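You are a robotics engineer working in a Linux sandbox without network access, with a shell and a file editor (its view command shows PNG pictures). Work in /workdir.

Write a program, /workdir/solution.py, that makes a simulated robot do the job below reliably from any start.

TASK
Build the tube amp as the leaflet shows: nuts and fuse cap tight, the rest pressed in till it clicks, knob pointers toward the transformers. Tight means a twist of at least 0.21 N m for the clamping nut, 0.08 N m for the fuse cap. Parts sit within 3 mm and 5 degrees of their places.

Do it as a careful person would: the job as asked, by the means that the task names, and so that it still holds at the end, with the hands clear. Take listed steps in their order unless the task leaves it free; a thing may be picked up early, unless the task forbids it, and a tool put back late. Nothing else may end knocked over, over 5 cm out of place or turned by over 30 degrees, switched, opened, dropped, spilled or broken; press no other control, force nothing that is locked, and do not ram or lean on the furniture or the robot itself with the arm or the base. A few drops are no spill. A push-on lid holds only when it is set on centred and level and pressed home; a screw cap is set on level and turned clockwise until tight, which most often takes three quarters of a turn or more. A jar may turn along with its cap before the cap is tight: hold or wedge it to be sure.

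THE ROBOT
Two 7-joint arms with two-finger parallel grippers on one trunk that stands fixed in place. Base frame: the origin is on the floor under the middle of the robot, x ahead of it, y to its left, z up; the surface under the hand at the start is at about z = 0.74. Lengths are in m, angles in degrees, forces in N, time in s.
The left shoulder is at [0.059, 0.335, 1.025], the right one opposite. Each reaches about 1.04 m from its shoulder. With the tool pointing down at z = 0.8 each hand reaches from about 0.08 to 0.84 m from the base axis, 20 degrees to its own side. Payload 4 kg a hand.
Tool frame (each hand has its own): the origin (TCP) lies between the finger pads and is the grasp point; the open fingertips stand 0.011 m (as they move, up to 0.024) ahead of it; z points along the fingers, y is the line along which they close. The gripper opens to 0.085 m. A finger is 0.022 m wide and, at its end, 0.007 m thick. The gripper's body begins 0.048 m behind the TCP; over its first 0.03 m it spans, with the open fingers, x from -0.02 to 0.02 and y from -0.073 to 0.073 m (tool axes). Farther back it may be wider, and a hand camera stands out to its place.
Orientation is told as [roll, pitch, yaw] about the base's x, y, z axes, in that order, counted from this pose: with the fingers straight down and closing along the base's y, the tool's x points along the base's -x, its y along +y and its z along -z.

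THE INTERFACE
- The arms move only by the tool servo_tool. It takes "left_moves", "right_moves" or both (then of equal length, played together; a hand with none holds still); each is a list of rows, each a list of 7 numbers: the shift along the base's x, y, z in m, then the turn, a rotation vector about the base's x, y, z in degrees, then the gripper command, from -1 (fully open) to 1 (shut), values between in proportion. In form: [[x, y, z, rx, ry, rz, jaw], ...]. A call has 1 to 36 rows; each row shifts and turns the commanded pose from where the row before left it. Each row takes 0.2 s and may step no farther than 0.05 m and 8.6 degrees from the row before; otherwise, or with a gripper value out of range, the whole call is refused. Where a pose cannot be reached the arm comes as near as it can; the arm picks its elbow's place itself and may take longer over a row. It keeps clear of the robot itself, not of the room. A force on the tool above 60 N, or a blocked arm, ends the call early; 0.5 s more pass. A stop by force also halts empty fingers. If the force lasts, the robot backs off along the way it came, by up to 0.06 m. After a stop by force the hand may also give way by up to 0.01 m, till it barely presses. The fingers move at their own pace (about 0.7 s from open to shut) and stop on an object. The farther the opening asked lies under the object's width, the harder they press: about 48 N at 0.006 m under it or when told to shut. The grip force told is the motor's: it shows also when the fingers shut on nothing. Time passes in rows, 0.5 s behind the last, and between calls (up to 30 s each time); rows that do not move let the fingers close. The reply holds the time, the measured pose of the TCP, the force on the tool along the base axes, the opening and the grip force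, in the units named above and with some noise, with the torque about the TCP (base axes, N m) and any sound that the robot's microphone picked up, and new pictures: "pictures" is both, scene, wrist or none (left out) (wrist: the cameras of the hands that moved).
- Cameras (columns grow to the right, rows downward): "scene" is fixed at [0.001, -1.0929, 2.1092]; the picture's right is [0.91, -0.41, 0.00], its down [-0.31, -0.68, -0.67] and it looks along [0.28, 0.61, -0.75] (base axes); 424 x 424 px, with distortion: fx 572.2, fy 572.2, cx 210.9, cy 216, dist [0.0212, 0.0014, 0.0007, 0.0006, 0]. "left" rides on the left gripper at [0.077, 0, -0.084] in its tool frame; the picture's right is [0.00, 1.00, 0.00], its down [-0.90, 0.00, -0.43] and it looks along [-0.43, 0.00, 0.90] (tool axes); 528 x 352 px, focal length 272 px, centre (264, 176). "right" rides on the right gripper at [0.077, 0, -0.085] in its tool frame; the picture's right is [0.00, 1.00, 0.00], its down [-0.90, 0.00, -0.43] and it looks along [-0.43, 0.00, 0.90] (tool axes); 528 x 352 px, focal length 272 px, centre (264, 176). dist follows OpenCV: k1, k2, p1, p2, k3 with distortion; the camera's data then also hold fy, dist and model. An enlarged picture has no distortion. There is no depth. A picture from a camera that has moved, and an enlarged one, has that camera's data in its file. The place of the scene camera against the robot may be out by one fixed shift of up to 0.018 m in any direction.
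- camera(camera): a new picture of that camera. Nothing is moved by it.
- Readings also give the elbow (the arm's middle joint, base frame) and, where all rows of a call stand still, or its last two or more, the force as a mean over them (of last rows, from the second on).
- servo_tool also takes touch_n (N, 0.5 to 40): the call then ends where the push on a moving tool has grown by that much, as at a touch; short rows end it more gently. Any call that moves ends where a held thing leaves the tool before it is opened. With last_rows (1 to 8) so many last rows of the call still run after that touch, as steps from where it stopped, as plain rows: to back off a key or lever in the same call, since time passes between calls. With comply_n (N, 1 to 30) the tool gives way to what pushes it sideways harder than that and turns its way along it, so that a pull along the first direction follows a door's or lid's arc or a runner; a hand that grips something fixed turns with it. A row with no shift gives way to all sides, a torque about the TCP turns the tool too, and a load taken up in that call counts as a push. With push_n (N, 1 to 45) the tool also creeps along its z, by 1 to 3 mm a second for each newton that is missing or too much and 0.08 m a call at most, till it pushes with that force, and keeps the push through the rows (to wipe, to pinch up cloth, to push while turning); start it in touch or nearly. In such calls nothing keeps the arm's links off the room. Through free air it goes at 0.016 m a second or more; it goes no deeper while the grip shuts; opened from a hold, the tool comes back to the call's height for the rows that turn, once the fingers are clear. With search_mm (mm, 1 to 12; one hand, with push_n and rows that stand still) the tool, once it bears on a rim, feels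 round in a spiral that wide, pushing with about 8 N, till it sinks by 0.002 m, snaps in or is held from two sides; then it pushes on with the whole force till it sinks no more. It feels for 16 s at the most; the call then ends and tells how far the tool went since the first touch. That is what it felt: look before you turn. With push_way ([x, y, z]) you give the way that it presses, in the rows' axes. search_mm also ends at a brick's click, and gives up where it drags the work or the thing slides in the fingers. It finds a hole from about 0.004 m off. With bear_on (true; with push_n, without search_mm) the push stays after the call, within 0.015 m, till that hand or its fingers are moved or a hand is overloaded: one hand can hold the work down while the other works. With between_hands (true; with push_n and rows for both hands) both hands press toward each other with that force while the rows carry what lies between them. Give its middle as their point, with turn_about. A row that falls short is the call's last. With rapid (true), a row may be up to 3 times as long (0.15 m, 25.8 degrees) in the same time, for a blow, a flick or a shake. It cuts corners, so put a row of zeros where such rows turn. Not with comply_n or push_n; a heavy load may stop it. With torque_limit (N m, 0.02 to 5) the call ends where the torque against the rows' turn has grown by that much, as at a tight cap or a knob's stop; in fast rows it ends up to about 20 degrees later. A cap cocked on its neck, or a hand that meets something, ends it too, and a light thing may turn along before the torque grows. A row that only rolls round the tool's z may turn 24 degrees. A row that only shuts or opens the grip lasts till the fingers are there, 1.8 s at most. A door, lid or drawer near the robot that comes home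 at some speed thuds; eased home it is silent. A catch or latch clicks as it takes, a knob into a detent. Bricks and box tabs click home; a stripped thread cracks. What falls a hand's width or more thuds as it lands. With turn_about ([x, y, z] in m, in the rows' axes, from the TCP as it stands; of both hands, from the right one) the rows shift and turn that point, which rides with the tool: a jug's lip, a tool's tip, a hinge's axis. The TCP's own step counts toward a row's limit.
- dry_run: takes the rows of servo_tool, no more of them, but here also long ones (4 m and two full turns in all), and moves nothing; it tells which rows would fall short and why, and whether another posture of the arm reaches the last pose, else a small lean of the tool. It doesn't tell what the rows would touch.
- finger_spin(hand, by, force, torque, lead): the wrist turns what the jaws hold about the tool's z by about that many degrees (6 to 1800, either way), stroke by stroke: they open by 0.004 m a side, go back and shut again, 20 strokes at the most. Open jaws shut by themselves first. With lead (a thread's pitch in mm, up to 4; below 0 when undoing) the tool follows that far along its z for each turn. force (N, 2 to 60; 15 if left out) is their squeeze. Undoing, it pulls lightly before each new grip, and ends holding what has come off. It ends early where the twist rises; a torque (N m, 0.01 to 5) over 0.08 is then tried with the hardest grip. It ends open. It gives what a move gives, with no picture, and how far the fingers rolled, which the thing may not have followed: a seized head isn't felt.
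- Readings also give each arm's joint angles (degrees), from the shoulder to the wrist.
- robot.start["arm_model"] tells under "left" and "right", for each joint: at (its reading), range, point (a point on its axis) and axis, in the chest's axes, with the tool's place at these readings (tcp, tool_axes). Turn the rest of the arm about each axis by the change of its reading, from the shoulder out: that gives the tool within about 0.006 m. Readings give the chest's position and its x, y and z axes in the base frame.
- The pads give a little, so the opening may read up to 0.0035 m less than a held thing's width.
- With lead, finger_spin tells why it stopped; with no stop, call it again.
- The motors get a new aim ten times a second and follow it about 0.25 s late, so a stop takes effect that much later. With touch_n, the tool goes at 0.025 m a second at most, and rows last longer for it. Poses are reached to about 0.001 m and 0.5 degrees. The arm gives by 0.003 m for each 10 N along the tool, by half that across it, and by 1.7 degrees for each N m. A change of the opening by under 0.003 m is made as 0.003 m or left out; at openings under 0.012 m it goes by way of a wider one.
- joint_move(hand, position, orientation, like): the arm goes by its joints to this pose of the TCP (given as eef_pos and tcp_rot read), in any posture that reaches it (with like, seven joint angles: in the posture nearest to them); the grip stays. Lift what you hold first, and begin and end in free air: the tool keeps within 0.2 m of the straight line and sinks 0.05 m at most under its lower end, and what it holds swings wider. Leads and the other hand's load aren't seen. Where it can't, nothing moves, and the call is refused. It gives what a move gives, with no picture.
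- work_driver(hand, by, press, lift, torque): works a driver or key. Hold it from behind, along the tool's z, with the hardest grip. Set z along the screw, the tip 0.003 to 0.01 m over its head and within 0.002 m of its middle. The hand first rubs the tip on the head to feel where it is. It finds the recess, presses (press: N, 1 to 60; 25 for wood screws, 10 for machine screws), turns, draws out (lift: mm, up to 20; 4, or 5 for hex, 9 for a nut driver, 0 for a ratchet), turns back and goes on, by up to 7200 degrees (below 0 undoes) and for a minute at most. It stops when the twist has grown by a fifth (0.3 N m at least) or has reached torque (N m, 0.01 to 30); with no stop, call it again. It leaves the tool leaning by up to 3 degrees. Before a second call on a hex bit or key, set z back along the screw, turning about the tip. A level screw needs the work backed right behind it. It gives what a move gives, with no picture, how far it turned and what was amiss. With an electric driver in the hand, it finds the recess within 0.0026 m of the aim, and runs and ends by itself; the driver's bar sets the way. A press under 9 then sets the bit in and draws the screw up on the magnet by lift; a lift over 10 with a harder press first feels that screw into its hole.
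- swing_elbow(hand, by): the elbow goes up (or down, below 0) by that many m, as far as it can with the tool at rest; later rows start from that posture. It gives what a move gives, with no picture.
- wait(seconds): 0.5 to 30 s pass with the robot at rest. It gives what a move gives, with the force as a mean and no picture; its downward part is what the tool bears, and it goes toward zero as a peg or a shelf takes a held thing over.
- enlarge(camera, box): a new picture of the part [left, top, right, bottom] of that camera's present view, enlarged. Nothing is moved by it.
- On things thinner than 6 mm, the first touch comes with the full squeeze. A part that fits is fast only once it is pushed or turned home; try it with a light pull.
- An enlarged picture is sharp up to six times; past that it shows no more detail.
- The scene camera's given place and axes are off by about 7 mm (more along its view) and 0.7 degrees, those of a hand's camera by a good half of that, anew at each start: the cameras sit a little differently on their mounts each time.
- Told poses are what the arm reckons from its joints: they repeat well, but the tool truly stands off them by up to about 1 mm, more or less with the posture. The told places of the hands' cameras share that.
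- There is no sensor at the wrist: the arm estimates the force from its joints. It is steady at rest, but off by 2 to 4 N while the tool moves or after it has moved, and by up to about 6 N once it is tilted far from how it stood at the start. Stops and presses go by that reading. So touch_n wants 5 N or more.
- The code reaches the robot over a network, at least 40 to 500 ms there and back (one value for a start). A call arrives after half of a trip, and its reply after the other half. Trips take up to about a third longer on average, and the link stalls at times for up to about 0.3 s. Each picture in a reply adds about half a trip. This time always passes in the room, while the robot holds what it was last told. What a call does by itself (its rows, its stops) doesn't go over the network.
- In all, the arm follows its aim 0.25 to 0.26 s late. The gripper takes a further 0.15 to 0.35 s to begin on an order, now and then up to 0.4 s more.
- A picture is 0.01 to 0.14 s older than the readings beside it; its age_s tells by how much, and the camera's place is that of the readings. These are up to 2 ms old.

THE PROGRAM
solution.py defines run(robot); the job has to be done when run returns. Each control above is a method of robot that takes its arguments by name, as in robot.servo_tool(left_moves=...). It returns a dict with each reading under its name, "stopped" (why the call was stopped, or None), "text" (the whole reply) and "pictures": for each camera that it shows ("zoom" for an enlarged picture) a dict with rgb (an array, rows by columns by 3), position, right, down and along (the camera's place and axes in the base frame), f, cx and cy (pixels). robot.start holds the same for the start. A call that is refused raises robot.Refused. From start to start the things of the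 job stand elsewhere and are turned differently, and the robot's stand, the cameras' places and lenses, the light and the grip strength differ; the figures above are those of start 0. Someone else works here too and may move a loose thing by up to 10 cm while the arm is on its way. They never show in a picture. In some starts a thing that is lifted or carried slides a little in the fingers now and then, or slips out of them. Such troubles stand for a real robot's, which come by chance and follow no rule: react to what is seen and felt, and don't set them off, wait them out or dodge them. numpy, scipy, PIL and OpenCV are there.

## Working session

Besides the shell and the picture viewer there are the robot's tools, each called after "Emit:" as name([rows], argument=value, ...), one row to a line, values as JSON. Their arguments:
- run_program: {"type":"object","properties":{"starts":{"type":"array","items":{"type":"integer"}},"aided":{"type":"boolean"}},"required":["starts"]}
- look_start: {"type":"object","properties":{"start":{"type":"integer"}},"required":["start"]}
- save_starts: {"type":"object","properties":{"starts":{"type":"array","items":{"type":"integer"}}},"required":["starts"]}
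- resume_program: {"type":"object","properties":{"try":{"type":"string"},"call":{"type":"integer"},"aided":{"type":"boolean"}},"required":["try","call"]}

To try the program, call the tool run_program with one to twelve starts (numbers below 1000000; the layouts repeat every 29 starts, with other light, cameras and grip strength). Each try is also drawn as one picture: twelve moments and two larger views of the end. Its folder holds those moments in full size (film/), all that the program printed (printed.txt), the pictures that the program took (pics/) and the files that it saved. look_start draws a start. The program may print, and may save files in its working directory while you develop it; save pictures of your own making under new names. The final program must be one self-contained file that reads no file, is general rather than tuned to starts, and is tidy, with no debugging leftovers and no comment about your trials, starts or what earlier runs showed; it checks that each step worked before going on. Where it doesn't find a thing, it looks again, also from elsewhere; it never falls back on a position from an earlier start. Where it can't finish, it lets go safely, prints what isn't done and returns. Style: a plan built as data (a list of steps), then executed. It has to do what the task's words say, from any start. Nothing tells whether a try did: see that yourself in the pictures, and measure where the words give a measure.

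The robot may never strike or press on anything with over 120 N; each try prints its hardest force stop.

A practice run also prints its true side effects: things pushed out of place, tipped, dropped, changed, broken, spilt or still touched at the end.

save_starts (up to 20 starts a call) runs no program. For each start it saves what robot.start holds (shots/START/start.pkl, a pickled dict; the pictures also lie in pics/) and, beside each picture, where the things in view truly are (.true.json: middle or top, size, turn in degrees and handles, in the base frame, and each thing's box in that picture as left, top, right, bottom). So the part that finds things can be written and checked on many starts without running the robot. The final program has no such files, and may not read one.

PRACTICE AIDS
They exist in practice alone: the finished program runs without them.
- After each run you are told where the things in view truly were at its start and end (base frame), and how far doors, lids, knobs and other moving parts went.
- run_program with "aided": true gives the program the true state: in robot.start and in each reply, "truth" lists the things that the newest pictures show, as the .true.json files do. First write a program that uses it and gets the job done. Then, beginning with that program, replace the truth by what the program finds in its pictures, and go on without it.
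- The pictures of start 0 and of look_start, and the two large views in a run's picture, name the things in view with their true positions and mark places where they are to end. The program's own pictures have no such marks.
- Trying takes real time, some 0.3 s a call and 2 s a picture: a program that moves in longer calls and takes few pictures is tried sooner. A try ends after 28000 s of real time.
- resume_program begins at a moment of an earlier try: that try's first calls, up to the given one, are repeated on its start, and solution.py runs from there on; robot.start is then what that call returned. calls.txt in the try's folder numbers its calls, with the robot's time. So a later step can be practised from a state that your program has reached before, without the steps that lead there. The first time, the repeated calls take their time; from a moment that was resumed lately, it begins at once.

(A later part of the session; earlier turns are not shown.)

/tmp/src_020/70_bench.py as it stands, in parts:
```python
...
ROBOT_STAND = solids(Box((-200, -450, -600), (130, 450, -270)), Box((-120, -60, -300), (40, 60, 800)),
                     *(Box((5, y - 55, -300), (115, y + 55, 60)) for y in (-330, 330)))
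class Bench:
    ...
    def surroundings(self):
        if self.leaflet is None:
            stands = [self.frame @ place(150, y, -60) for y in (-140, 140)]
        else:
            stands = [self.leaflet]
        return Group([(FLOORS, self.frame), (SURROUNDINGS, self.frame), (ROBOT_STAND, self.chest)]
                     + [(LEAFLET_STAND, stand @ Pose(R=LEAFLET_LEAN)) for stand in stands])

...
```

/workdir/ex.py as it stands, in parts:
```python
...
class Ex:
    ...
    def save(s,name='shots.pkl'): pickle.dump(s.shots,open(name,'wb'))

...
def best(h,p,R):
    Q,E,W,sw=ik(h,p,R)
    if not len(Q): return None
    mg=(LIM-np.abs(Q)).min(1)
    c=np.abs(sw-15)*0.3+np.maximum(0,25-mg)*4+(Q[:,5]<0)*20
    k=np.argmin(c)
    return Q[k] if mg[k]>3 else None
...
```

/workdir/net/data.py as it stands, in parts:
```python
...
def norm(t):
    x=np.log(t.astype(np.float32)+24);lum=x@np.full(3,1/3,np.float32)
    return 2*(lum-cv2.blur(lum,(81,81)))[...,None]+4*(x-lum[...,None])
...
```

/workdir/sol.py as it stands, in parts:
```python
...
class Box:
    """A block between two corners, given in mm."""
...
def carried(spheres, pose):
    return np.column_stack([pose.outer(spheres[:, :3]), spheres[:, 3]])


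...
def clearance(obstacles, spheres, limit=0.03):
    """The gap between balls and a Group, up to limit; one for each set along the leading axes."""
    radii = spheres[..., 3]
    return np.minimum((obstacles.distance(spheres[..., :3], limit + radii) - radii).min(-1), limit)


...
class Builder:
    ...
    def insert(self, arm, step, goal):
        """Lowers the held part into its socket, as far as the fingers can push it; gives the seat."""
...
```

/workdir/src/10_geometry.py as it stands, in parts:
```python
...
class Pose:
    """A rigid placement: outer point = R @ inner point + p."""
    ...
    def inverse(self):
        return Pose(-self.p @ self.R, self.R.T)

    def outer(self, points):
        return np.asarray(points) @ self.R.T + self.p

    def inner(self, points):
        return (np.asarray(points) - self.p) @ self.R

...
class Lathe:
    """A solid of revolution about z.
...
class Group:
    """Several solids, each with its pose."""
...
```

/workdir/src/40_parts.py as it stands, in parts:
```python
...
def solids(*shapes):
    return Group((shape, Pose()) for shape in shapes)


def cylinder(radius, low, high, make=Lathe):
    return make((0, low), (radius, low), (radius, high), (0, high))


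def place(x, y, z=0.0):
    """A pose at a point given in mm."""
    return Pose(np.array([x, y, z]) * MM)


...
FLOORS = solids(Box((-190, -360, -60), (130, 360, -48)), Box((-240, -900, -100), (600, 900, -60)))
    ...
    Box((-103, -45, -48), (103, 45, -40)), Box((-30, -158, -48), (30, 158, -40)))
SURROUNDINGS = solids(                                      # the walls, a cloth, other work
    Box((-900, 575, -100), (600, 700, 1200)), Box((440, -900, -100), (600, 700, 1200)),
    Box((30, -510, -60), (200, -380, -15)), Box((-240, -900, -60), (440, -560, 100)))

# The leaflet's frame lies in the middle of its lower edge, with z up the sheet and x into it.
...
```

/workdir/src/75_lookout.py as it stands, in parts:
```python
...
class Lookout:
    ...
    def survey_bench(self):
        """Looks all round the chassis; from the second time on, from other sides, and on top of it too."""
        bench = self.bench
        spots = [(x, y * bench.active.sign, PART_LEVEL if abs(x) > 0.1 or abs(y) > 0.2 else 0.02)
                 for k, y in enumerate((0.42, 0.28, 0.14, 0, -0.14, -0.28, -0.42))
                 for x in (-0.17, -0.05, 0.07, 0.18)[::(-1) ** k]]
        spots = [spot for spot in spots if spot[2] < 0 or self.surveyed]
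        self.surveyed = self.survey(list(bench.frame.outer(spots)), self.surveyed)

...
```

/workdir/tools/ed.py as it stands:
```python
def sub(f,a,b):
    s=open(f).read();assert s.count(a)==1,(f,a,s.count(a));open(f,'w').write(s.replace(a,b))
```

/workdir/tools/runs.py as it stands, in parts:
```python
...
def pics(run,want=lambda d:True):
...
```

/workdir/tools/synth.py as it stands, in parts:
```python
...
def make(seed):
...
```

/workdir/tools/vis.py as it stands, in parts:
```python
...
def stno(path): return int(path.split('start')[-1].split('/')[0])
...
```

```bash
cd /workdir && cat src/90_job.py; head -c 600 src/99_weights.py; echo; tail -c 400 src/99_weights.py
```

```text
# ---------------------------------------------------------------- handling the parts

ATTEMPTS = 12                               # handlings for one step, detours included
HOVER = 0.03                                # how high over a mounted part an empty hand comes and goes
LIGHT_PUSH = 11                             # in N, to ease a part over a rim
TOP_PUSHES = [48, 53, 53]                   # in N, with the fingertips on a part's top


class Builder:
    """Carries out the steps of the plan."""

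    def __init__(self, robot):
        self.bench = Bench(robot)
        self.lookout = Lookout(self.bench)
        self.held = None        # the kind of part that ought to be in the fingers
        self.focus = None       # where the part for the present step was last

    def prepare(self):
        self.lookout.find_chassis()
        for arm in self.bench.arms:
            self.lookout.calibrate(arm)
        self.lookout.find_leaflet()
        for _ in range(2):
            if max(map(self.bench.missing, KINDS)) > 0:
                self.lookout.survey_bench()

    def choose(self, step):
        """The next move for a step, planned on a close look at a part for it; None if there is none."""
        bench, stuck = self.bench, []
        for _ in range(4):
            parts = [part for part in bench.loose
                     if part.kind is step.kind and not any(overlap(part, other) for other in stuck)]
            if not parts:
                self.lookout.seek(step.kind)
                stuck = []
                continue
            if self.focus is None:
                self.focus = max(parts, key=lambda part: part.trust).pose.p
            known = min(parts, key=lambda part: np.linalg.norm(part.pose.p - self.focus))
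            part = self.lookout.inspect(known)
            if part is None:
                self.lookout.seek(step.kind, known.pose.p)
            elif move := Planner(bench, part, step).next_move():
                return move
            else:
                stuck.append(part)
        return None

    def approach(self, move):
        """Brings the hand before a part and looks once more; gives the tool pose at the part."""
        arm, part = move.arm, move.part
        self.bench.travel(arm, [backed(part.pose @ move.hold.tool, APPROACH)], move.posture)
        arm.grip(move.opening)
        self.lookout.confirm(part, arm.photo(part.pose.p, 0.11))
        return part.pose @ move.hold.tool

    def roll(self, move):
        arm, shift = move.arm, move.goal.p - move.part.pose.p
        touch = self.approach(move)
        with self.bench.trying(touch):
            arm.slide(touch.shifted(8 * MM * Z), 0.01, rest=3)
            arm.lower(touch)
            arm.slide(Pose(arm.tool.p - 3 * MM * Z, touch.R), rest=2)
            arm.slide(arm.aim.shifted(2 * shift), 2 * MM, rest=5)
            move.part.pose = move.goal
            arm.slide(arm.aim.shifted(0.01 * Z), 1.5 * MM)
            arm.slide(touch.shifted(LIFT * Z))

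    def pick(self, move):
        arm, part, hold = move.arm, move.part, move.hold
        grasp = self.approach(move)
        with self.bench.trying(grasp):
            arm.slide(backed(grasp, 0.04), rest=2)
            if not arm.slide(grasp, rest=3, touch_n=10):
                arm.slide(backed(grasp, APPROACH), 0.01)
                raise Trouble("the fingers met something on their way")
            if part.kind is FUSE and abs(part.pose.z[2]) < 0.2:     # so thin that the fingers must touch down
                arm.lower(grasp)
                arm.slide(arm.aim.shifted(1 * MM * Z), rest=2)
            missed = grasp.inner(arm.tool.p) * [1, 0, 1]
            arm.grip(0)
            arm.rest()
            if not -4.5 * MM < arm.opening - hold.width < 2.5 * MM:
                arm.grip(max(move.opening, arm.opening + 6 * MM))
                arm.slide(backed(grasp, APPROACH), 0.01)
                raise Trouble("the fingers did not close on it")
            self.bench.loose.remove(part)
            arm.load, arm.load_width = Part(part.kind, hold.tool.inverse().shifted(-missed)), arm.opening
            self.held = part.kind
            arm.slide(grasp.shifted(0.02 * Z), 0.007)
            arm.slide(grasp.shifted(LIFT * Z))

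    def bring(self, arm, goal):
        tool, rise = arm.carrying(goal), self.bench.rise(arm.load.kind, goal)
        self.bench.travel(arm, [tool.shifted(rise * Z), tool, backed(tool, RETREAT)])

    def let_go(self, arm, pose):
        """Leaves the held part at that pose."""
        part = Part(self.held, pose, trust=1, support=0.5)
        self.bench.loose.append(part)
        self.held = arm.load = None
        arm.grip(arm.load_width + RELEASE + 0.5 * MM)
        arm.rest()
        arm.slide(backed(arm.aim, RETREAT), 0.01)
        return part

    def put_down(self, arm, goal):
        self.bring(arm, goal)
        arm.rest()
        if self.lookout.check_load(arm):
            arm.slide(arm.carrying(goal).shifted(0.012 * Z), rest=3)
        arm.lower(arm.carrying(goal), 1 * MM)
        self.let_go(arm, arm.tool @ arm.load.pose)

    def line_up(self, arm, step, spin):
        """Holds the part just over its socket; gives its seat as this arm sees it."""
        clear = (max(step.rim, step.peak) - step.height) * MM * Z
        planned = arm.carrying(self.bench.frame @ step.seat @ spin)
        arm.slide(planned.shifted(clear + 0.015 * Z), 0.012, rest=4)
        if not self.lookout.check_load(arm):
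            raise Trouble("it cannot be made out in the fingers")
        seat = self.lookout.check_chassis(arm, step) @ step.seat @ spin
        tool = arm.carrying(seat)
        hand = carried(hand_balls(round(arm.opening + RELEASE, 3)), tool.shifted(step.slack * MM * Z))
        if tool.turned(planned) > 20 or clearance(self.bench.fixtures(), hand) < -1.5 * MM:
            raise Trouble("it has shifted too far in the fingers")
        arm.slide(tool.shifted(clear + 3 * MM * Z), 0.005, rest=4)
        return seat

    def insert(self, arm, step, goal):
        """Lowers the held part into its socket, as far as the fingers can push it; gives the seat."""
        self.bring(arm, goal)
        for _ in range(2):
            seat = self.line_up(arm, step, Pose(R=self.bench.frame.R.T @ goal.R))
            home = arm.carrying(seat).p[2]
            caught = home + (step.rim - step.height - (1 if step.action == "screw" else 2)) * MM
            arm.lower(arm.carrying(seat))
            if arm.tool.p[2] > caught:
                arm.press(LIGHT_PUSH, caught - 2 * MM)
            if arm.tool.p[2] > caught:
                arm.search()
            if arm.tool.p[2] <= caught:
                break
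        else:
            raise Trouble("it does not go into its place")
        if step.action == "press" and step.push and not self.all_clicked():
            arm.press(step.push, home - 2 * MM)
        elif step.action == "lay" and arm.tool.p[2] > home + 1.5 * MM:
            arm.press(LIGHT_PUSH, home)
        return seat

    @staticmethod
    def tighten(arm, step, seat):
        """Screws the held part down, with some torque to spare; tells whether it got tight."""
        home, arm.load = arm.carrying(seat), None
        for spare in [1.5] * 5 + [1.2] * 2:
            if arm.screw(step.torque * spare):
                return True
            if arm.opening < arm.load_width:
                break
            arm.slide(Pose(np.append(home.p[:2], max(arm.tool.p[2], home.p[2])), axes(-Z, arm.tool.R[:, 0])),
                      rest=2)
        return False

    def all_clicked(self):
        """Whether the mounted parts and the present one were heard to click home, and not to pop out."""
        mounted = sum(part.kind in PRESSED for part in self.bench.mounted)
        return self.bench.heard("snap") - self.bench.heard("pop") > mounted

    def come_over(self, tools, opening):
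        """Brings an empty hand, so wide open, above the best of these tool poses; gives arm and pose."""
        bench, obstacles, options = self.bench, self.bench.obstacles(), []
        for arm, tool in itertools.product(bench.arms, tools):
            way = [tool.shifted(HOVER * Z), tool]
            start = arm.joints if arm is bench.active else PARKED
            posture, cost = bench.nearest(bench.postures(arm, way, bench.room(arm)), start)
            cost += angle(tool.z, -Z) / 2 + 2 * (arm is not bench.active)
            gap = min(clearance(obstacles, carried(arm.balls(), way[0])),
                      clearance(obstacles, carried(hand_balls(opening), tool.shifted(5 * MM * Z))))
            if posture is not None and gap > 3 * MM:
                options.append((cost, arm, way, posture))
        if not options:
            raise Trouble("there is no room to press it home")
        _, arm, way, posture = min(options, key=first)
        bench.travel(arm, way, posture)
        arm.grip(opening)
        return arm, way[1]

    def press_sides(self, part):
        """Takes a flat part by its faces where it stands, which sets it upright, and presses it down."""
        width = min(part.kind.widths) * MM
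        middle = (fingertip(width) + 3 * MM) * Z
        arm, tool = self.come_over([part.pose @ Pose(middle, turn(Z, yaw) @ DOWN) for yaw in (-90, 90)],
                                   width + 12 * MM)
        arm.slide(tool.shifted(0.02 * Z), rest=3)
        arm.lower(tool, 0)
        arm.grip(0)
        arm.rest()
        arm.press(GRIP_PUSH, tool.p[2] - 4 * MM)
        arm.grip(width + RELEASE)
        arm.rest()
        arm.slide(tool.shifted(HOVER * Z), 0.01)

    def press_top(self, part, pushes):
        """Presses on a part's top with the shut fingertips, till all parts have clicked."""
        top = part.pose.outer(part.kind.top * Z)
        arm, tool = self.come_over([touching(top, turn(Z, yaw) @ turn(Y, lean) @ DOWN)
                                    for yaw in range(0, 360, 30) for lean in (0, -15, 15)], 0)
        for force in pushes:
            arm.slide(tool.shifted(0.012 * Z), rest=3)
            arm.lower(tool)
            with contextlib.suppress(Trouble):
                arm.press(force, tool.p[2] - 5 * MM)
            if self.all_clicked():
                break
        arm.slide(tool.shifted(HOVER * Z))

    def click_home(self, part):
        """Presses a part home, and any others again if one was heard to pop out."""
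        bench = self.bench
        if part.kind is LINK:
            self.press_sides(part)
        if not self.all_clicked():
            self.press_top(part, TOP_PUSHES)
        for other in sorted(bench.mounted, key=lambda other: np.linalg.norm(other.pose.p - part.pose.p)):
            if other.kind in PRESSED and bench.heard("pop") and not self.all_clicked():
                self.press_top(other, TOP_PUSHES[:1])
        if not self.all_clicked():
            raise Trouble("it does not click")

    def mount(self, arm, step, goal):
        bench = self.bench
        with bench.trying(arm.carrying(goal)):
            seat = self.insert(arm, step, goal)
            tight = step.action == "screw" and self.tighten(arm, step, seat)
            part = self.let_go(arm, seat)
            if step.action == "screw" and not tight:
                raise Trouble("it does not get tight")
            if step.action == "press" and not self.all_clicked():
                self.lookout.check_seat(arm, part, (step.rim - step.height + 1) * MM)
                self.click_home(part)
            self.lookout.check_seat(arm, part, clicked=step.action == "press")
        bench.loose.remove(part)
        bench.mounted.append(part)

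    def clear_hand(self, step):
        """Gets the working hand out into the open, and empty."""
        bench, arm, room = self.bench, self.bench.active, 8 * MM
        if arm.load:
            with contextlib.suppress(Trouble):
                arm.rest()
        if self.held and not arm.load:
            below = Pose(np.append(arm.tool.p[:2], bench.frame.p[2] + PART_LEVEL))
            seat = bench.frame @ step.seat
            fallen = seat if np.linalg.norm((seat.p - below.p)[:2]) < 0.03 else below
            bench.loose.append(Part(self.held, fallen, trust=1, support=0.5))
            self.held, self.focus, room = None, fallen.p, 0.025
        if clearance(bench.obstacles(), carried(arm.balls(), arm.tool)) < room:
            arm.slide(arm.tool.shifted(LIFT * Z), 0.01)
        if arm.load:
            goal = Planner(bench, Part(self.held, arm.tool @ arm.load.pose), step).resting_place(arm)
            self.focus = goal.p
            self.put_down(arm, goal)

    def do(self, step):
        """Mounts one part, by as many handlings as that takes."""
        self.bench.failed, self.focus = [], None
        for _ in range(ATTEMPTS):
            try:
                self.clear_hand(step)
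                move = self.choose(step)
                if move is None:
                    break
                if not move.hold.width:
                    self.roll(move)
                    continue
                self.pick(move)
                if move.part.kind is step.kind:
                    self.focus = move.goal.p
                if move.final:
                    return self.mount(move.arm, step, move.goal)
                self.put_down(move.arm, move.goal)
            except Trouble as trouble:
                print(f"The {step.kind.name}: {trouble}.")
        raise Trouble(f"the {step.kind.name} could not be mounted")

    def leave(self, step):
        """Sets down whatever is still held, and takes both hands away."""
        bench = self.bench
        with contextlib.suppress(Trouble):
            if bench.active:
                self.clear_hand(step)
        for arm in bench.arms:
            with contextlib.suppress(Trouble):
                if arm.load:
                    arm.lower(arm.tool, 0.25)
                    self.let_go(arm, arm.tool @ arm.load.pose)
                bench.park(arm)


def run(robot):
    builder, steps = Builder(robot), list(PLAN)
    try:
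        builder.prepare()
        while steps:
            builder.do(steps[0])
            steps.pop(0)
    except Trouble as trouble:
        print(f"Stopped, as {trouble}. Not mounted: {', '.join(step.kind.name for step in steps)}.")
    else:
        print("The amp is built.")
    builder.leave(steps[0] if steps else PLAN[-1])
# ---------------------------------------------------------------- the spotter's learned weights

WEIGHTS = """
cmV|A$<Maio)~8RR=@7{Y2M~*_Wt%hO;x!nl*=|IC6fxljzdopAw^=s09j0ekWhq#5EB!a0e=BvfS3dv*_KQkWJ0VE8)8!=<#IW(
o$Agxd+)D#->12o)vw=Li|hLP|NZ~&Z~bS#{^7^vm;MyL{k{M7FMjcVZ2$cDXZ}xr;m`cp{P5vl8~?_?{j=pCkN@r4U--ZL3*Y=y
J^uKA*#FIc?;q4RZ~t`pFa35dKmISw|LSkRzeD~&GyNz2i57qNhY!EWelxJ&{g?hj`cL6kfA{$N|JCtFzxVCK^n1VafBpQ!Kl+_N
KjZ)T&nf-KaQ&~{{>ESV#ijejpX>j`|KZ(Oe({I#UlV`x_rKf!;@30%<$sU98Eg0c`IrCh`D6Oizn)i7e|LTS=0E$BujkuuU8^43
KYV2W%=hr}7hb!+?f-wB_J8xg-u=Pv)Zh8}KbimG{I~zf-}?#t^8fuAzy1%ew_p7J_76YMe{?^}e=#rL{P{n
hXS64URQYZibz^fnMh#=6X^74yP2}~dWxNb=I&yNMhy0<`8Ap=Hv5%<EP16!s9Krf(_$$XBtSNTRhzozZ0Zz+f)p{im&
?H`QM-dHPH;mBE-ieilLGvjs#xqBm(l?VU;IUBnFbmTCX0|SA?p(xTH-Tl{BDsR$lHhc$tvR9~r^f!JRay5Q)|NA%p@i%^-P&fks
P_MUdZKS)#GoLC0LRA6X-luVQit{<7>7*>oN(!a@Y}tSB;2P)LYp?<U0N7GdlAsi2vjRf_07Q1W{=T_AH1}ejDYz&A0C%_F{eL?)
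uYdIMi|+=a#YHAlrDU;J*SF8o!<1Ndl|cXqz%A1)|Mtt5Cjnif0tx`Yzx>6Y{pD|b{p(-*#y|gOU;EnEzxJ!&0D$ZPkH!B7XX-<6
"""
```

```bash
cd /workdir/tools && export OMP_NUM_THREADS=1 OPENBLAS_NUM_THREADS=1 && cat > /tmp/s1.py <<'E'
import sys;sys.path.insert(0,'/workdir/tools')
from synth import *
np.set_printoptions(precision=2,suppress=True)
for seed in (110,201):
    n=make(seed);f=CAL[n][0]
    print(seed,'frame',f.p,'leaf',f.inner(LEAF[n].p))
    for o in L[n]:
        if KEY[o['k']] in (CAPACITOR,LINK):
            q=f.inverse()@o['pose'];print('  ',o['k'],(q.p*1e3).round(),q.z,'gap surr',clearance(SURROUNDINGS,carried(KEY[o['k']].skin,q))*1e3, 'leaf',clearance(Group([(LEAFLET_STAND,LEAF[n]@Pose(R=LEAFLET_LEAN))]),carried(KEY[o['k']].skin,o['pose']))*1e3)
P=np.array([CAL[p][0].inner(o['pose'].p) for p in paths for o in L[p]]);print(P.min(0),P.max(0))
print(np.array([CAL[p][0].p for p in paths]).min(0),np.array([CAL[p][0].p for p in paths]).max(0))
for p in paths:
    for o in L[p]:
        q=CAL[p][0].inner(o['pose'].p)
        if abs(q[1])>.36 or q[0]>.14: print(stno(p),o['k'],(q*1e3).round(),end='; ')
E
python3 /tmp/s1.py
```

```text
110 frame [0.52 0.09 0.8 ] leaf [ 0.18 -0.01 -0.06]
   capacitor [ 174. -380.  -46.] [ 0.98 -0.21  0.  ] gap surr -13.991403571549009 leaf 30.0
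   link [ -55. -165.  -42.] [0.97 0.26 0.03] gap surr 30.0 leaf 30.0
   capacitor [-140. -130.  -35.] [-0.8   0.6  -0.01] gap surr 30.0 leaf 30.0
201 frame [ 0.48 -0.15  0.8 ] leaf [ 0.18  0.07 -0.06]
   capacitor [ -16. -317.  -35.] [ 0.15  0.99 -0.  ] gap surr 30.0 leaf 30.0
   link [-109. -207.  -42.] [ 0.12  0.99 -0.  ] gap surr 30.0 leaf 30.0
   capacitor [  19. -384.  -46.] [-0.12 -0.99 -0.  ] gap surr -3.0662661593632428 leaf 30.0
[-0.23 -0.45 -0.05] [0.25 0.47 0.  ]
[ 0.44 -0.12  0.8 ] [0.64 0.13 0.8 ]
0 transformer [-187.  368.  -39.]; 0 rectifier [223. 231. -43.]; 0 link [-145. -382.  -45.]; 1 small [-99. 387. -50.]; 1 power [184. 188. -46.]; 1 small [-11. 395. -50.]; 1 rectifier [160. 280. -43.]; 2 transformer [-152.  371.  -38.]; 2 power [239. 344. -46.]; 2 power [165. 146. -46.]; 2 small [-107.  411.  -50.]; 3 transformer [-148.  370.  -38.]; 3 power [175.  30. -46.]; 4 knob [ 142. -325.  -44.]; 4 small [161. 344. -50.]; 5 small [-121.  414.  -50.]; 5 shield [ -74. -423.  -47.]; 5 small [ 79. 473. -50.]; 5 rectifier [162. 268. -43.]; 6 nut [-198.  376.  -46.]; 6 shield [ 144. -132.  -46.]; 6 rectifier [235. 274. -44.]; 7 power [ 48. 371. -36.]; 7 small [-170.  422.  -51.]; 8 transformer [-110.  374.  -39.]; 8 nut [-182.  371.  -47.]; 8 power [ 34. 420. -46.]; 8 knob [ -97. -380.  -47.]; 8 small [174. 237. -51.]; 9 small [177. 361. -50.]; 9 shield [ 177. -293.  -46.]; 9 rectifier [197. 294. -42.]; 9 small [-194.  396.  -51.]; 10 power [248. 279. -46.]; 10 power [163.  10. -46.]; 10 small [153. 350. -51.]; 11 nut [-31. 373. -47.]; 11 capacitor [  13. -387.  -46.]; 11 small [-14. 442. -51.]; 11 rectifier [ 47. 402. -43.]; 12 nut [-176.  378.  -46.]; 12 power [178. 322. -45.]; 12 knob [ 141. -243.  -44.]; 13 power [ 45. 405. -45.]; 13 small [  2. 397. -51.]; 14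 small [117. 451. -50.]; 15 nut [-160.  372.  -46.]; 15 capacitor [ 200. -391.  -46.]; 15 power [167. 399. -45.]; 15 shield [-120. -446.  -47.]; 16 capacitor [-117. -382.  -41.]; 16 power [174.  24. -45.]; 16 shield [ 176. -252.  -47.]; 17 nut [-157.  370.  -46.]; 17 link [ -60. -363.  -42.]; 18 transformer [-85. 371. -39.]; 18 capacitor [ 144. -324.  -38.]; 18 power [-35. 383. -39.]; 18 small [-158.  410.  -52.]; 18 cap [ -33. -394.  -48.]; 18 link [ 154. -216.  -45.]; 19 small [-76. 379. -50.]; 20 power [159. 270. -40.]; 20 small [-48. 371. -52.]; 20 shield [  25. -382.  -41.]; 20 rectifier [169. 328. -42.]; 21 capacitor [ 145. -283.  -39.]; 21 small [-211.  381.  -50.]; 21 small [-31. 369. -42.]; 22 knob [-128. -383.  -46.]; 22 small [-196.  421.  -50.]; 22 rectifier [250. 315. -43.]; 22 jewel [ 170. -261.  -52.]; 23 power [110. 399. -44.]; 23 small [-121.  383.  -49.]; 24 knob [ -42. -376.  -47.]; 25 transformer [-118.  373.  -39.]; 25 power [ 23. 396. -45.]; 25 small [104. 396. -50.]; 26 nut [-132.  371.  -46.]; 26 small [-52. 386. -50.]; 27 small [  5. 388. -50.]; 27 rectifier [189. 335. -42.]; 28 knob [  -5. -383.  -46.]; 28 rectifier [182. 256. -43.]; 30 small [-100.  387.  -50.]; 30 power [184. 188. -44.]; 30 small [-11. 394. -50.]; 30 rectifier [160. 279. -42.]; 
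```

```bash
cd /workdir && ls shots/15/pics shots/11/pics && ls runs | tail -30 && cat tools/crop.py tools/show.py tools/runs.py && python3 -c "
from PIL import Image
a=Image.open('shots/15/pics/000_scene.png').resize((848,848),Image.LANCZOS);b=Image.open('shots/11/pics/000_scene.png').resize((848,848),Image.LANCZOS)
c=Image.new('RGB',(1696,848));c.paste(a,(0,0));c.paste(b,(848,0));c.save('/tmp/a.png')"
```

```text
shots/11/pics:
000_left.json
000_left.png
000_left.true.json
000_right.json
000_right.png
000_right.true.json
000_scene.json
000_scene.png
000_scene.true.json

shots/15/pics:
000_left.json
000_left.png
000_left.true.json
000_right.json
000_right.png
000_right.true.json
000_scene.json
000_scene.png
000_scene.true.json
011_start1
011_start3
012_start3
013_start14
014_start14
015_start25
015_start4
015_start5
015_start8
016_start1
016_start4
017_start32
017_start35
017_start39
017_start4
017_start43
017_start45
017_start49
018_start39
019_start39
020_start36
020_start4
020_start41
020_start47
020_start51
020_start53
020_start57
020_start58
020_start64
020_start68
"""crop.py run pics radius_mm [KIND]: crops round each picture's target; with KIND draws the loose part as known at the next picture"""
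import sys;sys.path.insert(0,'/workdir/tools')
from runs import *
run=sys.argv[1];I=[int(x) for x in sys.argv[2].split(',')];r=float(sys.argv[3])*MM
P=pics(run,lambda d:d['i'] in I)
ims=[cv2.putText(draw(p,[],crop=(p.target,r),size=240),str(p.i),(5,20),0,.6,(0,255,255),2) for p in P]
ims+=[0*ims[0]]*(-len(ims)%5)
cv2.imwrite('/tmp/a.png',np.vstack([np.hstack(ims[k:k+5]) for k in range(0,len(ims),5)]))
import sys;sys.path.insert(0,'/workdir/tools')
from runs import *
run=sys.argv[1];I=[int(x) for x in sys.argv[2].split(',')]
P=pics(run,lambda d:d['i'] in I)
ims=[cv2.putText(draw(p,[(CHASSIS,p.frame)] if len(sys.argv)>3 else [],k=1),str(p.i),(5,20),0,.6,(0,255,255),2) for p in P]
ims+=[0*ims[0]]*(len(ims)%2)
cv2.imwrite('/tmp/a.png',np.vstack([np.hstack(ims[k:k+2]) for k in range(0,len(ims),2)]))
import sys,pickle,glob,re,cv2,numpy as np
sys.path.insert(0,'/workdir');sys.path.insert(0,'/workdir/tools')
from vis import *
import dev
np.set_printoptions(precision=2,suppress=True,linewidth=200)
class R: pass
def bench_at(run,i):
    r=R();r.start=pickle.load(open('/workdir/shots/0/start.pkl','rb'))
    b=Bench(r);dev.restore(b,f'/workdir/runs/{run}/state_{i}.pkl');return b
def lines(run): return open(f'/workdir/runs/{run}/log.txt').read().split('\n')
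def nums(s): return np.array([float(x) for x in re.findall(r'-?\d+\.?\d*',s)])
mk=lambda L:[Part(KINDS[k],Pose(*q),t,s) for k,q,s,t in L]
def pics(run,want=lambda d:True):
    out=[];f=open(f'/workdir/runs/{run}/pics.pkl','rb');i=-1
    while True:
        try: d=pickle.load(f)
        except EOFError: return out
        i+=1;d['i']=i
        if not want(d): continue
        p,Rm=d['told']
        P=Picture(dict(rgb=cv2.imdecode(d['jpg'],1)[...,::-1].copy(),f=d['f'],cx=d['c'][0]+.5,cy=d['c'][1]+.5,right=Rm[:,0],down=Rm[:,1],along=Rm[:,2],position=p),d['side'],Pose(*d['tool']),d['opening'],Pose(*d['mount']),d['target'])
        P.i,P.n,P.by,P.load,P.loose,P.mounted,P.frame,P.run=i,d['n'],d['by'],d['load'] and mk([d['load']])[0],mk(d['loose']),mk(d['mounted']),Pose(*d['frame']),run
        out.append(P)
```

View /tmp/a.png

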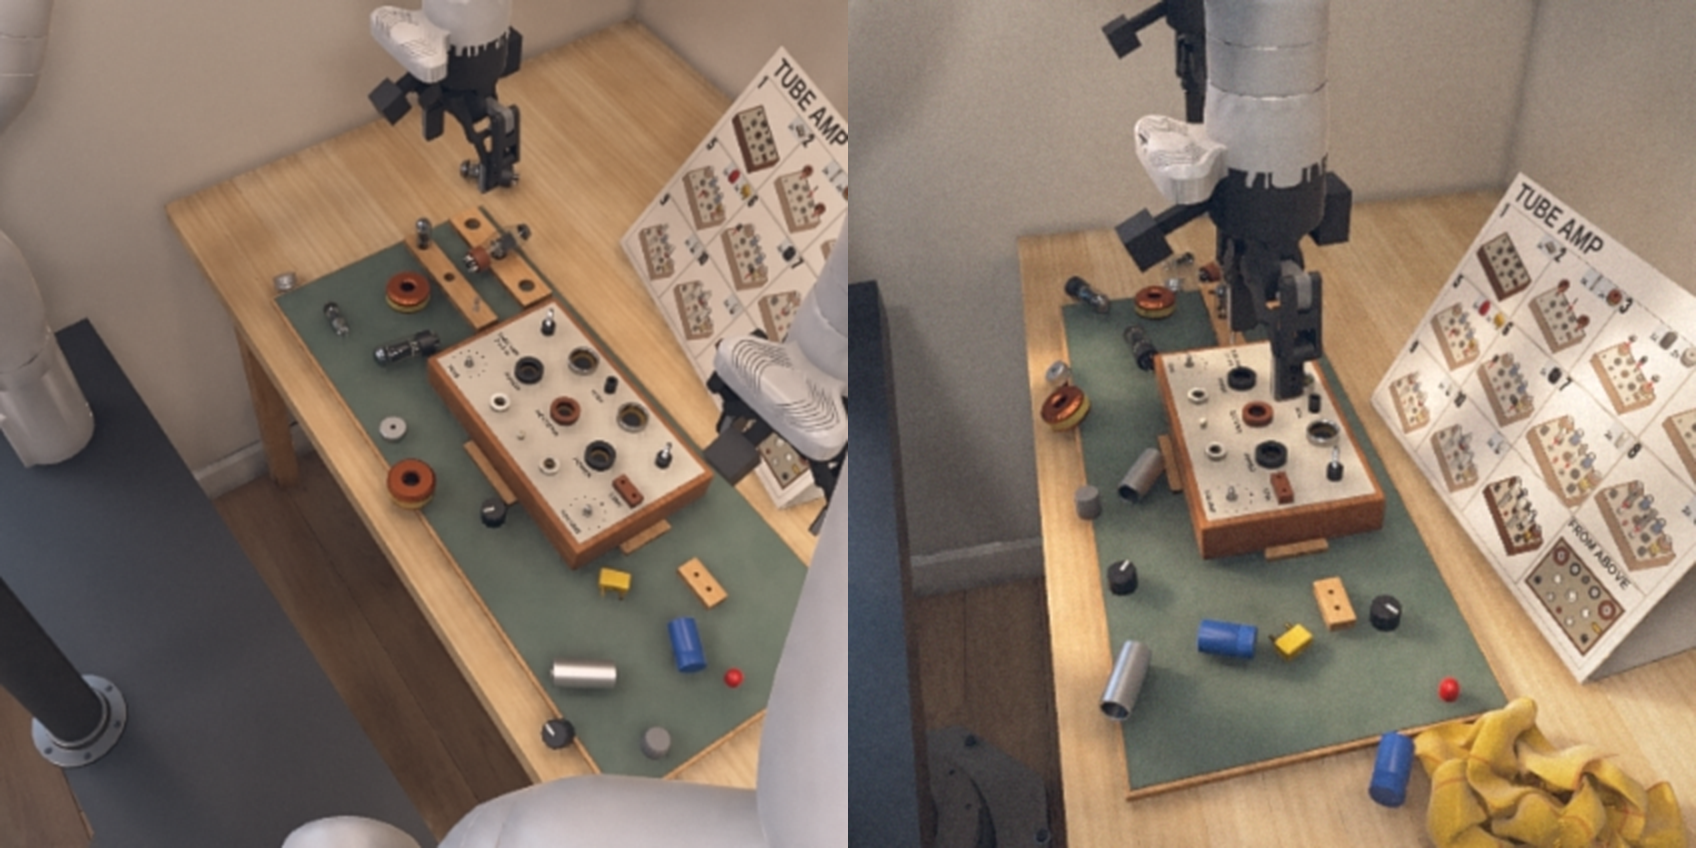

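```bash
cd /workdir/tools && export OMP_NUM_THREADS=1 OPENBLAS_NUM_THREADS=1 && cat ../src/30_edges.py && cat > /tmp/s2.py <<'E'
import sys;sys.path.insert(0,'/workdir/tools')
from runs import *
ims=[]
for run in ['020_start36','020_start41','020_start47','020_start51','020_start53','020_start57']:
    P=pics(run,lambda d:d['i']<140 and d['by'] in('survey','find_leaflet'))
    f=P[-1].frame
    g=np.mgrid[0.28:-0.04:-0.0007,-0.30:-0.58:-0.0007];pts=f.outer(np.dstack([g[0],g[1],0*g[0]-0.055]))
    out=np.zeros(pts.shape,np.uint8);best=np.full(pts.shape[:2],1e9)
    for p in P:
        l=p.eye.inner(pts);uv=(l[...,:2]/l[...,2:]*p.f+p.centre).astype(np.float32)
        ok=(l[...,2]>0)&(uv[...,0]>0)&(uv[...,1]>0)&(uv[...,0]<p.rgb.shape[1])&(uv[...,1]<p.rgb.shape[0])
        d=np.linalg.norm((pts-p.eye.p)[...,:2],axis=2);ok&=d<best
        out[ok]=cv2.remap(p.rgb,uv[...,0],uv[...,1],1)[ok];best[ok]=d[ok]
    px=lambda x,y:(int((-300-y)/.7),int((280-x)/.7))
    out=cv2.rectangle(out[...,::-1].copy(),px(30,-510),px(200,-380),(255,0,0),1);ims.append(out)
cv2.imwrite('/tmp/a.png',np.vstack([np.hstack(ims[:3]),np.hstack(ims[3:])]))
E
python3 /tmp/s2.py
```

```text
# ---------------------------------------------------------------- fitting outlines to pictures

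class Picture:
    """A picture from a hand camera, with the state of that hand."""

    def __init__(self, data, side, tool, opening, mount, target=None):
        self.rgb, self.side, self.tool, self.opening = data["rgb"], side, tool, opening
        self.target = target
        self.f, self.centre = data["f"], np.array([data["cx"], data["cy"]]) - 0.5
        u, _, v = np.linalg.svd(np.column_stack([data["right"], data["down"], data["along"]]))
        self.told = Pose(data["position"], u @ v)
        self.eye = self.told @ mount
        self.cover = Group([(hand_shadow(opening), tool)])

    def pixels(self, points):
        local = self.eye.inner(points)
        return local[..., :2] / np.maximum(local[..., 2:], 1e-4) * self.f + self.centre

    def shows(self, points, border=3):
        at = self.pixels(points)
        inside = ((at > border) & (at < PICTURE - 1 - border)).all(1)
        return inside & ~self.cover.hides(points, self.eye.p)

    def mask(self):
        cells = np.moveaxis(np.mgrid[:PICTURE[0] // 8 + 2, :PICTURE[1] // 8 + 2], 0, -1) * 8 - 4
        rays = np.dstack([(cells - self.centre) / self.f, np.ones(cells.shape[:2])])
        return self.shows(self.eye.outer(0.3 * rays.reshape(-1, 3))).reshape(cells.shape[:2])

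    def unmasked(self, points):
        """As shows(), but coarser, and quick for any number of points."""
        at = np.clip(self.pixels(points) / 8 + 1, 0, np.array(self.mask.shape) - 1).astype(int)
        return self.mask[at[..., 0], at[..., 1]]

    def colours(self, points, blur):
        """The colours where a grid of points appears, blurred by so many pixels."""
        image = self.rgb.astype(np.float32)
        if blur > 0.5:
            image = cv2.GaussianBlur(image, (0, 0), blur)
        at = self.pixels(points).astype(np.float32).reshape(len(points), -1, 2)
        colours = cv2.remap(image, at, None, cv2.INTER_LINEAR, borderMode=cv2.BORDER_REPLICATE)
        return colours.reshape(points.shape)


class Trace:
    """The edges that a picture shows on both sides of an expected outline."""
    SAMPLES = 21

    def __init__(self, picture, points, tangents, reach):
        across = np.cross(unit(points - picture.eye.p), tangents)
        usable = (np.linalg.norm(across, axis=1) > 0.3) & picture.shows(points)
        self.points, self.across = points[usable], unit(across[usable])
        self.offsets = self.strengths = np.zeros((0, self.SAMPLES - 4))
        self.pixel = 0.0
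        if not usable.any():
            return
        self.pixel = np.median(picture.eye.inner(self.points)[:, 2]) / picture.f
        step = max(reach / (self.SAMPLES // 2 - 2), 0.5 * self.pixel)
        offsets = (np.arange(self.SAMPLES) - self.SAMPLES // 2) * step
        along = np.array([-1, 0, 1]) * max(0.6 * MM, self.pixel)
        grid = (self.points[:, None, None] + self.across[:, None, None] * offsets[:, None, None]
                + tangents[usable][:, None, None] * along[:, None])
        colours = picture.colours(grid, max(0.6 * step, 0.12 * MM) / self.pixel).mean(2)
        rise = np.linalg.norm(colours[:, 2:] - colours[:, :-2], axis=2)
        before, here, after = rise[:, :-2], rise[:, 1:-1], rise[:, 2:]
        peak = (here > before) & (here >= after)
        fraction = (after - before) / np.maximum(2 * (2 * here - before - after), 1e-6)
        self.offsets = offsets[2:-2] + step * fraction * peak
        contrast = here / (colours[:, 2:-2].mean(2) + 40) * max(1, 0.8 * self.pixel / step)
        self.strengths = peak * contrast ** 2 / (contrast ** 2 + 0.1 * contrast + 0.008)

    def rows(self, frame):
        """How far each point moves across the outline as the frame is nudged."""
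        moment = np.cross(self.points - frame.p, self.across)
        return np.hstack([self.across @ frame.R, moment @ frame.R])

    def support(self, within=0.4 * MM):
        """For each point, how clear an edge lies on it."""
        width = max(within, 0.7 * self.pixel)
        return (self.strengths * np.exp(-0.5 * (self.offsets / width) ** 2)).max(1)


def trace_solid(picture, solid, pose, reach, around=None):
    """Traces the visible outline of a solid; around holds whatever else may hide it."""
    eye = pose.inner(picture.eye.p)
    points, tangents = solid.outline(eye, np.clip(solid.reach / 14, 1.0 * MM, 3 * MM))
    seen = ~solid.hides(points, eye)
    points, tangents = pose.outer(points[seen]), tangents[seen] @ pose.R.T
    if around is not None:
        seen = ~around.hides(points, picture.eye.p)
        points, tangents = points[seen], tangents[seen]
    return Trace(picture, points, tangents, reach)


def best_guess(rows, offsets, strengths, spreads, reach):
    """A random search for the change that lays the outline on the most edges."""
    grid = np.linspace(-1.25, 1.25, 41) * reach
    width = reach / 8
    table = (strengths[..., None] * np.exp(-0.5 * ((offsets[..., None] - grid) / width) ** 2)).max(1)
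    random = np.random.default_rng(0)
    effect = np.abs(rows).max(0) + 1e-9
    mean, shape = np.zeros(len(spreads)), np.diag(np.minimum(spreads, 0.5 * reach / effect))
    for _ in range(5):
        guesses = mean + random.standard_normal((240, len(shape))) @ shape
        cells = np.clip(np.rint((guesses @ rows.T - grid[0]) / (grid[1] - grid[0])), 0, 40)
        scores = table[np.arange(len(rows)), cells.astype(int)].sum(1)
        scores -= 0.004 * len(rows) * ((guesses / spreads) ** 2).sum(1)
        best = guesses[np.argsort(-scores)[:16]]
        mean = best[:6].mean(0)
        shape = (best - mean) / 3.5
    return mean


def settle(rows, offsets, strengths, spreads, drift, widths, change):
    """Least squares that draws each point to the edges near it.

    drift is how far the unknowns already stand from their expected values, spreads how far they may.
    Returns their change and its covariance.
    """
    for width in widths:
        misses = offsets - (rows @ change)[:, None]
        pulls = strengths * np.exp(-0.5 * (misses / width) ** 2)
        total = pulls.sum(1) + 1e-9
        targets = (pulls * offsets).sum(1) / total
        weights = total / (total + 0.25) / (2 * width) ** 2
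        normal = (rows.T * weights) @ rows + np.diag(spreads ** -2.0)
        change = np.linalg.solve(normal, rows.T @ (weights * targets) - drift / spreads ** 2)
    return change, np.linalg.inv(normal)


@dataclass
class Fit:
    pose: Pose
    support: float
    points: int
    doubt: np.ndarray


def fit_solid(solid, pose, pictures, spreads, reach=4 * MM, around=None, wobble=0.25 * MM):
    """Refines a solid's pose in several pictures.

    spreads tells how far it may be off along (mm) and about (degrees) its own axes;
    wobble is the error in each picture's own place.
    """
    spreads = np.array(spreads, float) * np.repeat([MM, np.radians(1)], 3)
    spreads = np.concatenate([spreads, np.full(2 * len(pictures), wobble)])
    drift = np.zeros(len(spreads))
    for stage, span in enumerate(np.maximum([reach, reach / 2, reach / 4, 0], 1.2 * MM)):
        traces = [trace_solid(picture, solid, pose, span, around) for picture in pictures]
        own = np.repeat(np.eye(len(pictures)), [len(t.points) for t in traces], axis=0)
        if len(own) < 12:
            return Fit(pose, 0.0, len(own), spreads[:6])
        sideways = np.vstack([t.across @ p.eye.R[:, :2] for t, p in zip(traces, pictures)])
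        sideways = (own[:, :, None] * sideways[:, None]).reshape(len(own), -1)
        rows = np.hstack([np.vstack([t.rows(pose) for t in traces]), sideways])
        offsets = np.vstack([t.offsets for t in traces]) - (sideways @ drift[6:])[:, None]
        strengths = np.vstack([t.strengths for t in traces])
        change = np.zeros(len(spreads))
        if stage == 0:
            change[:6] = best_guess(rows[:, :6], offsets, strengths, spreads[:6], span)
        finest = max(0.25 * MM, 0.5 * min(t.pixel for t in traces if t.pixel))
        widths = np.geomspace(max(span / 4, 1.5 * finest), max(span / 10, finest), 6)
        change, covariance = settle(rows, offsets, strengths, spreads, drift, widths, change)
        pose, drift = pose.nudged(change), drift + change
    misses = (offsets - (rows @ change)[:, None]) / (1.5 * finest)
    support = (strengths * np.exp(-0.5 * misses ** 2)).max(1).mean()
    return Fit(pose, float(support), len(rows), np.sqrt(np.diag(covariance)[:6]))
```

View /tmp/a.png

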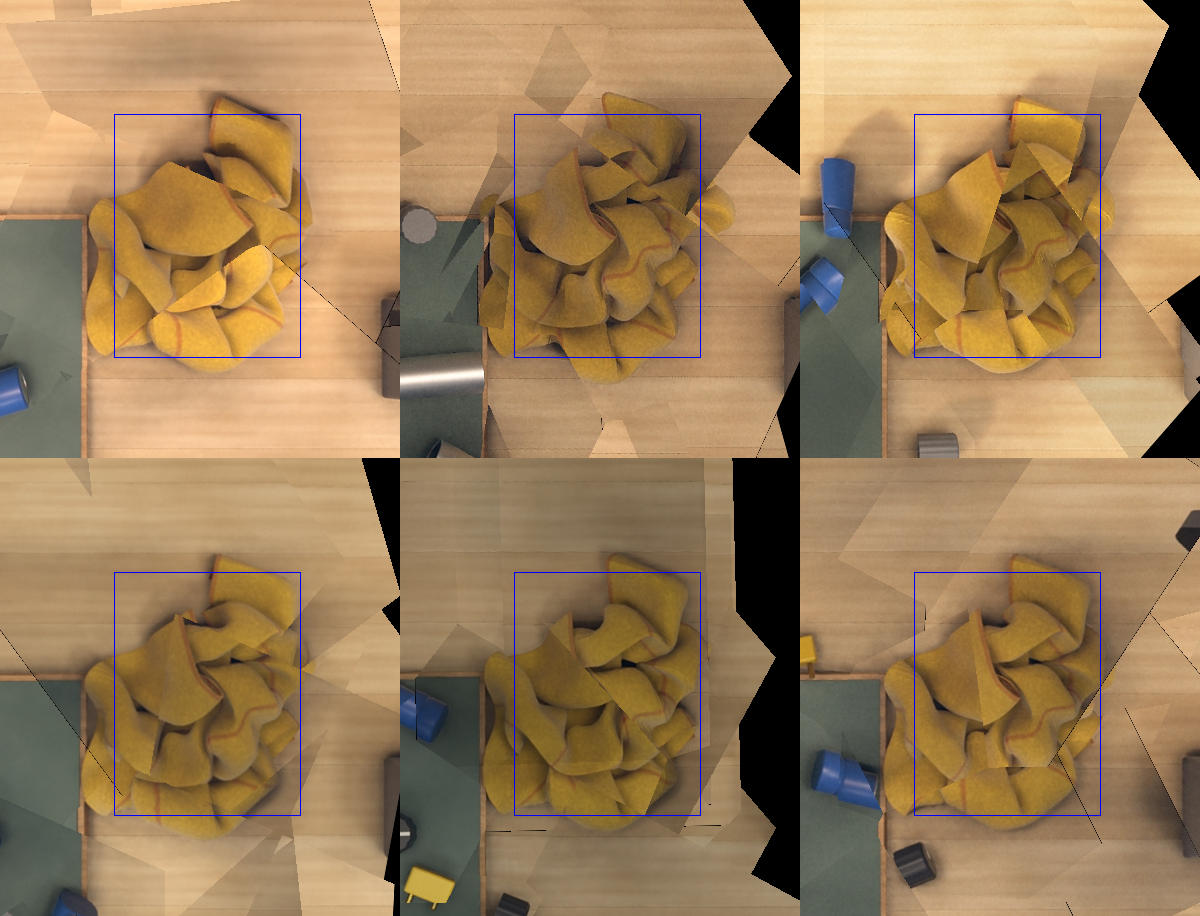

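```bash
cd /workdir && cat tools/ed.py tools/plantest.py && python3 - <<'E'
import sys;sys.path.insert(0,'tools')
from ed import sub
sub('src/40_parts.py','''SURROUNDINGS = solids(                                      # the walls, a cloth, other work
    Box((-900, 575, -100), (600, 700, 1200)), Box((440, -900, -100), (600, 700, 1200)),
    Box((30, -510, -60), (200, -380, -15)), Box((-240, -900, -60), (440, -560, 100)))
''','''SURROUNDINGS = solids(                                      # the walls, and other work
    Box((-900, 575, -100), (600, 700, 1200)), Box((440, -900, -100), (600, 700, 1200)),
    Box((-240, -900, -60), (440, -560, 100)))
CLOTH = Group([(Lathe((0, -60), (64, -60), (50, -15), (0, -15)), place(97, -440)),
               (cylinder(22, -60, -30), place(178, -478))])
''')
sub('src/70_bench.py','''        return Group([(FLOORS, self.frame), (SURROUNDINGS, self.frame), (ROBOT_STAND, self.chest)]
''','''        return Group([(thing, self.frame) for thing in (FLOORS, SURROUNDINGS, CLOTH)]
                     + [(ROBOT_STAND, self.chest)]
''')
sub('src/75_lookout.py','''abs(y) > 0.2 else 0.02)
                 for k, y in enumerate((0.42, 0.28, 0.14, 0, -0.14, -0.28, -0.42))''','''abs(y) > 0.1 else 0.02)
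                 for k, y in enumerate(np.linspace(0.42, -0.42, 8))''')
E
python3 build.py
```

```text
def sub(f,a,b):
    s=open(f).read();assert s.count(a)==1,(f,a,s.count(a));open(f,'w').write(s.replace(a,b))
from vis import *
L=pickle.load(open('/workdir/labels.pkl','rb'));LEAF=pickle.load(open('/workdir/leaf.pkl','rb'))
class R: pass
def bench_of(path):
    r=R();r.start=pickle.load(open('/workdir/shots/0/start.pkl','rb'));b=Bench(r)
    b.frame=CAL[path][0];b.leaflet=LEAF[path];b.loose=[Part(KEY[o['k']],o['pose']) for o in L[path]]
    for a in b.arms: a.joints=PARKED.copy()
    return b
def lean(m): return 'R' if m.hold.width==0 else 'E' if abs(m.hold.tool.R[2,1])>.5 else f"{angle(m.hold.tool.z,-Z):.0f}"
if __name__=='__main__':
  for path in CAL:
    if len(sys.argv)>1 and str(stno(path)) not in sys.argv[1].split(','): continue
    b=bench_of(path);out=[];t0=time.time()
    for step in PLAN:
        c=[p for p in b.loose if p.kind is step.kind];part=c[-int(len(sys.argv)>2)];s=step.kind.name.split()[-1][:5] if step.kind not in(SMALL_TUBE,POWER_TUBE,RECTIFIER) else step.kind.name[:5];s+=':';t1=time.time()
        for k in range(5):
            m=Planner(b,part,step).next_move()
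            if m is None: s+='NONE ';break
            b.active=m.arm;m.arm.joints=m.posture
            s+=f"{'' if m.part is part else '('+m.part.kind.name+')'}{m.arm.side[0]}{lean(m)}{'F' if m.final else 'S' if m.goal.z[2]>.9 else 'L'}{m.cost:.0f} ";m.part.pose=m.goal
            if m.final: break
        if time.time()-t1>8: s+=f'[{time.time()-t1:.0f}s] '
        part.pose=b.frame@step.seat;b.loose.remove(part);b.mounted.append(part)
        if k or m is None or m.cost>13 or '[' in s: out.append(s)
    print(stno(path),f'{time.time()-t0:.0f}s',''.join(out),flush=True)
```

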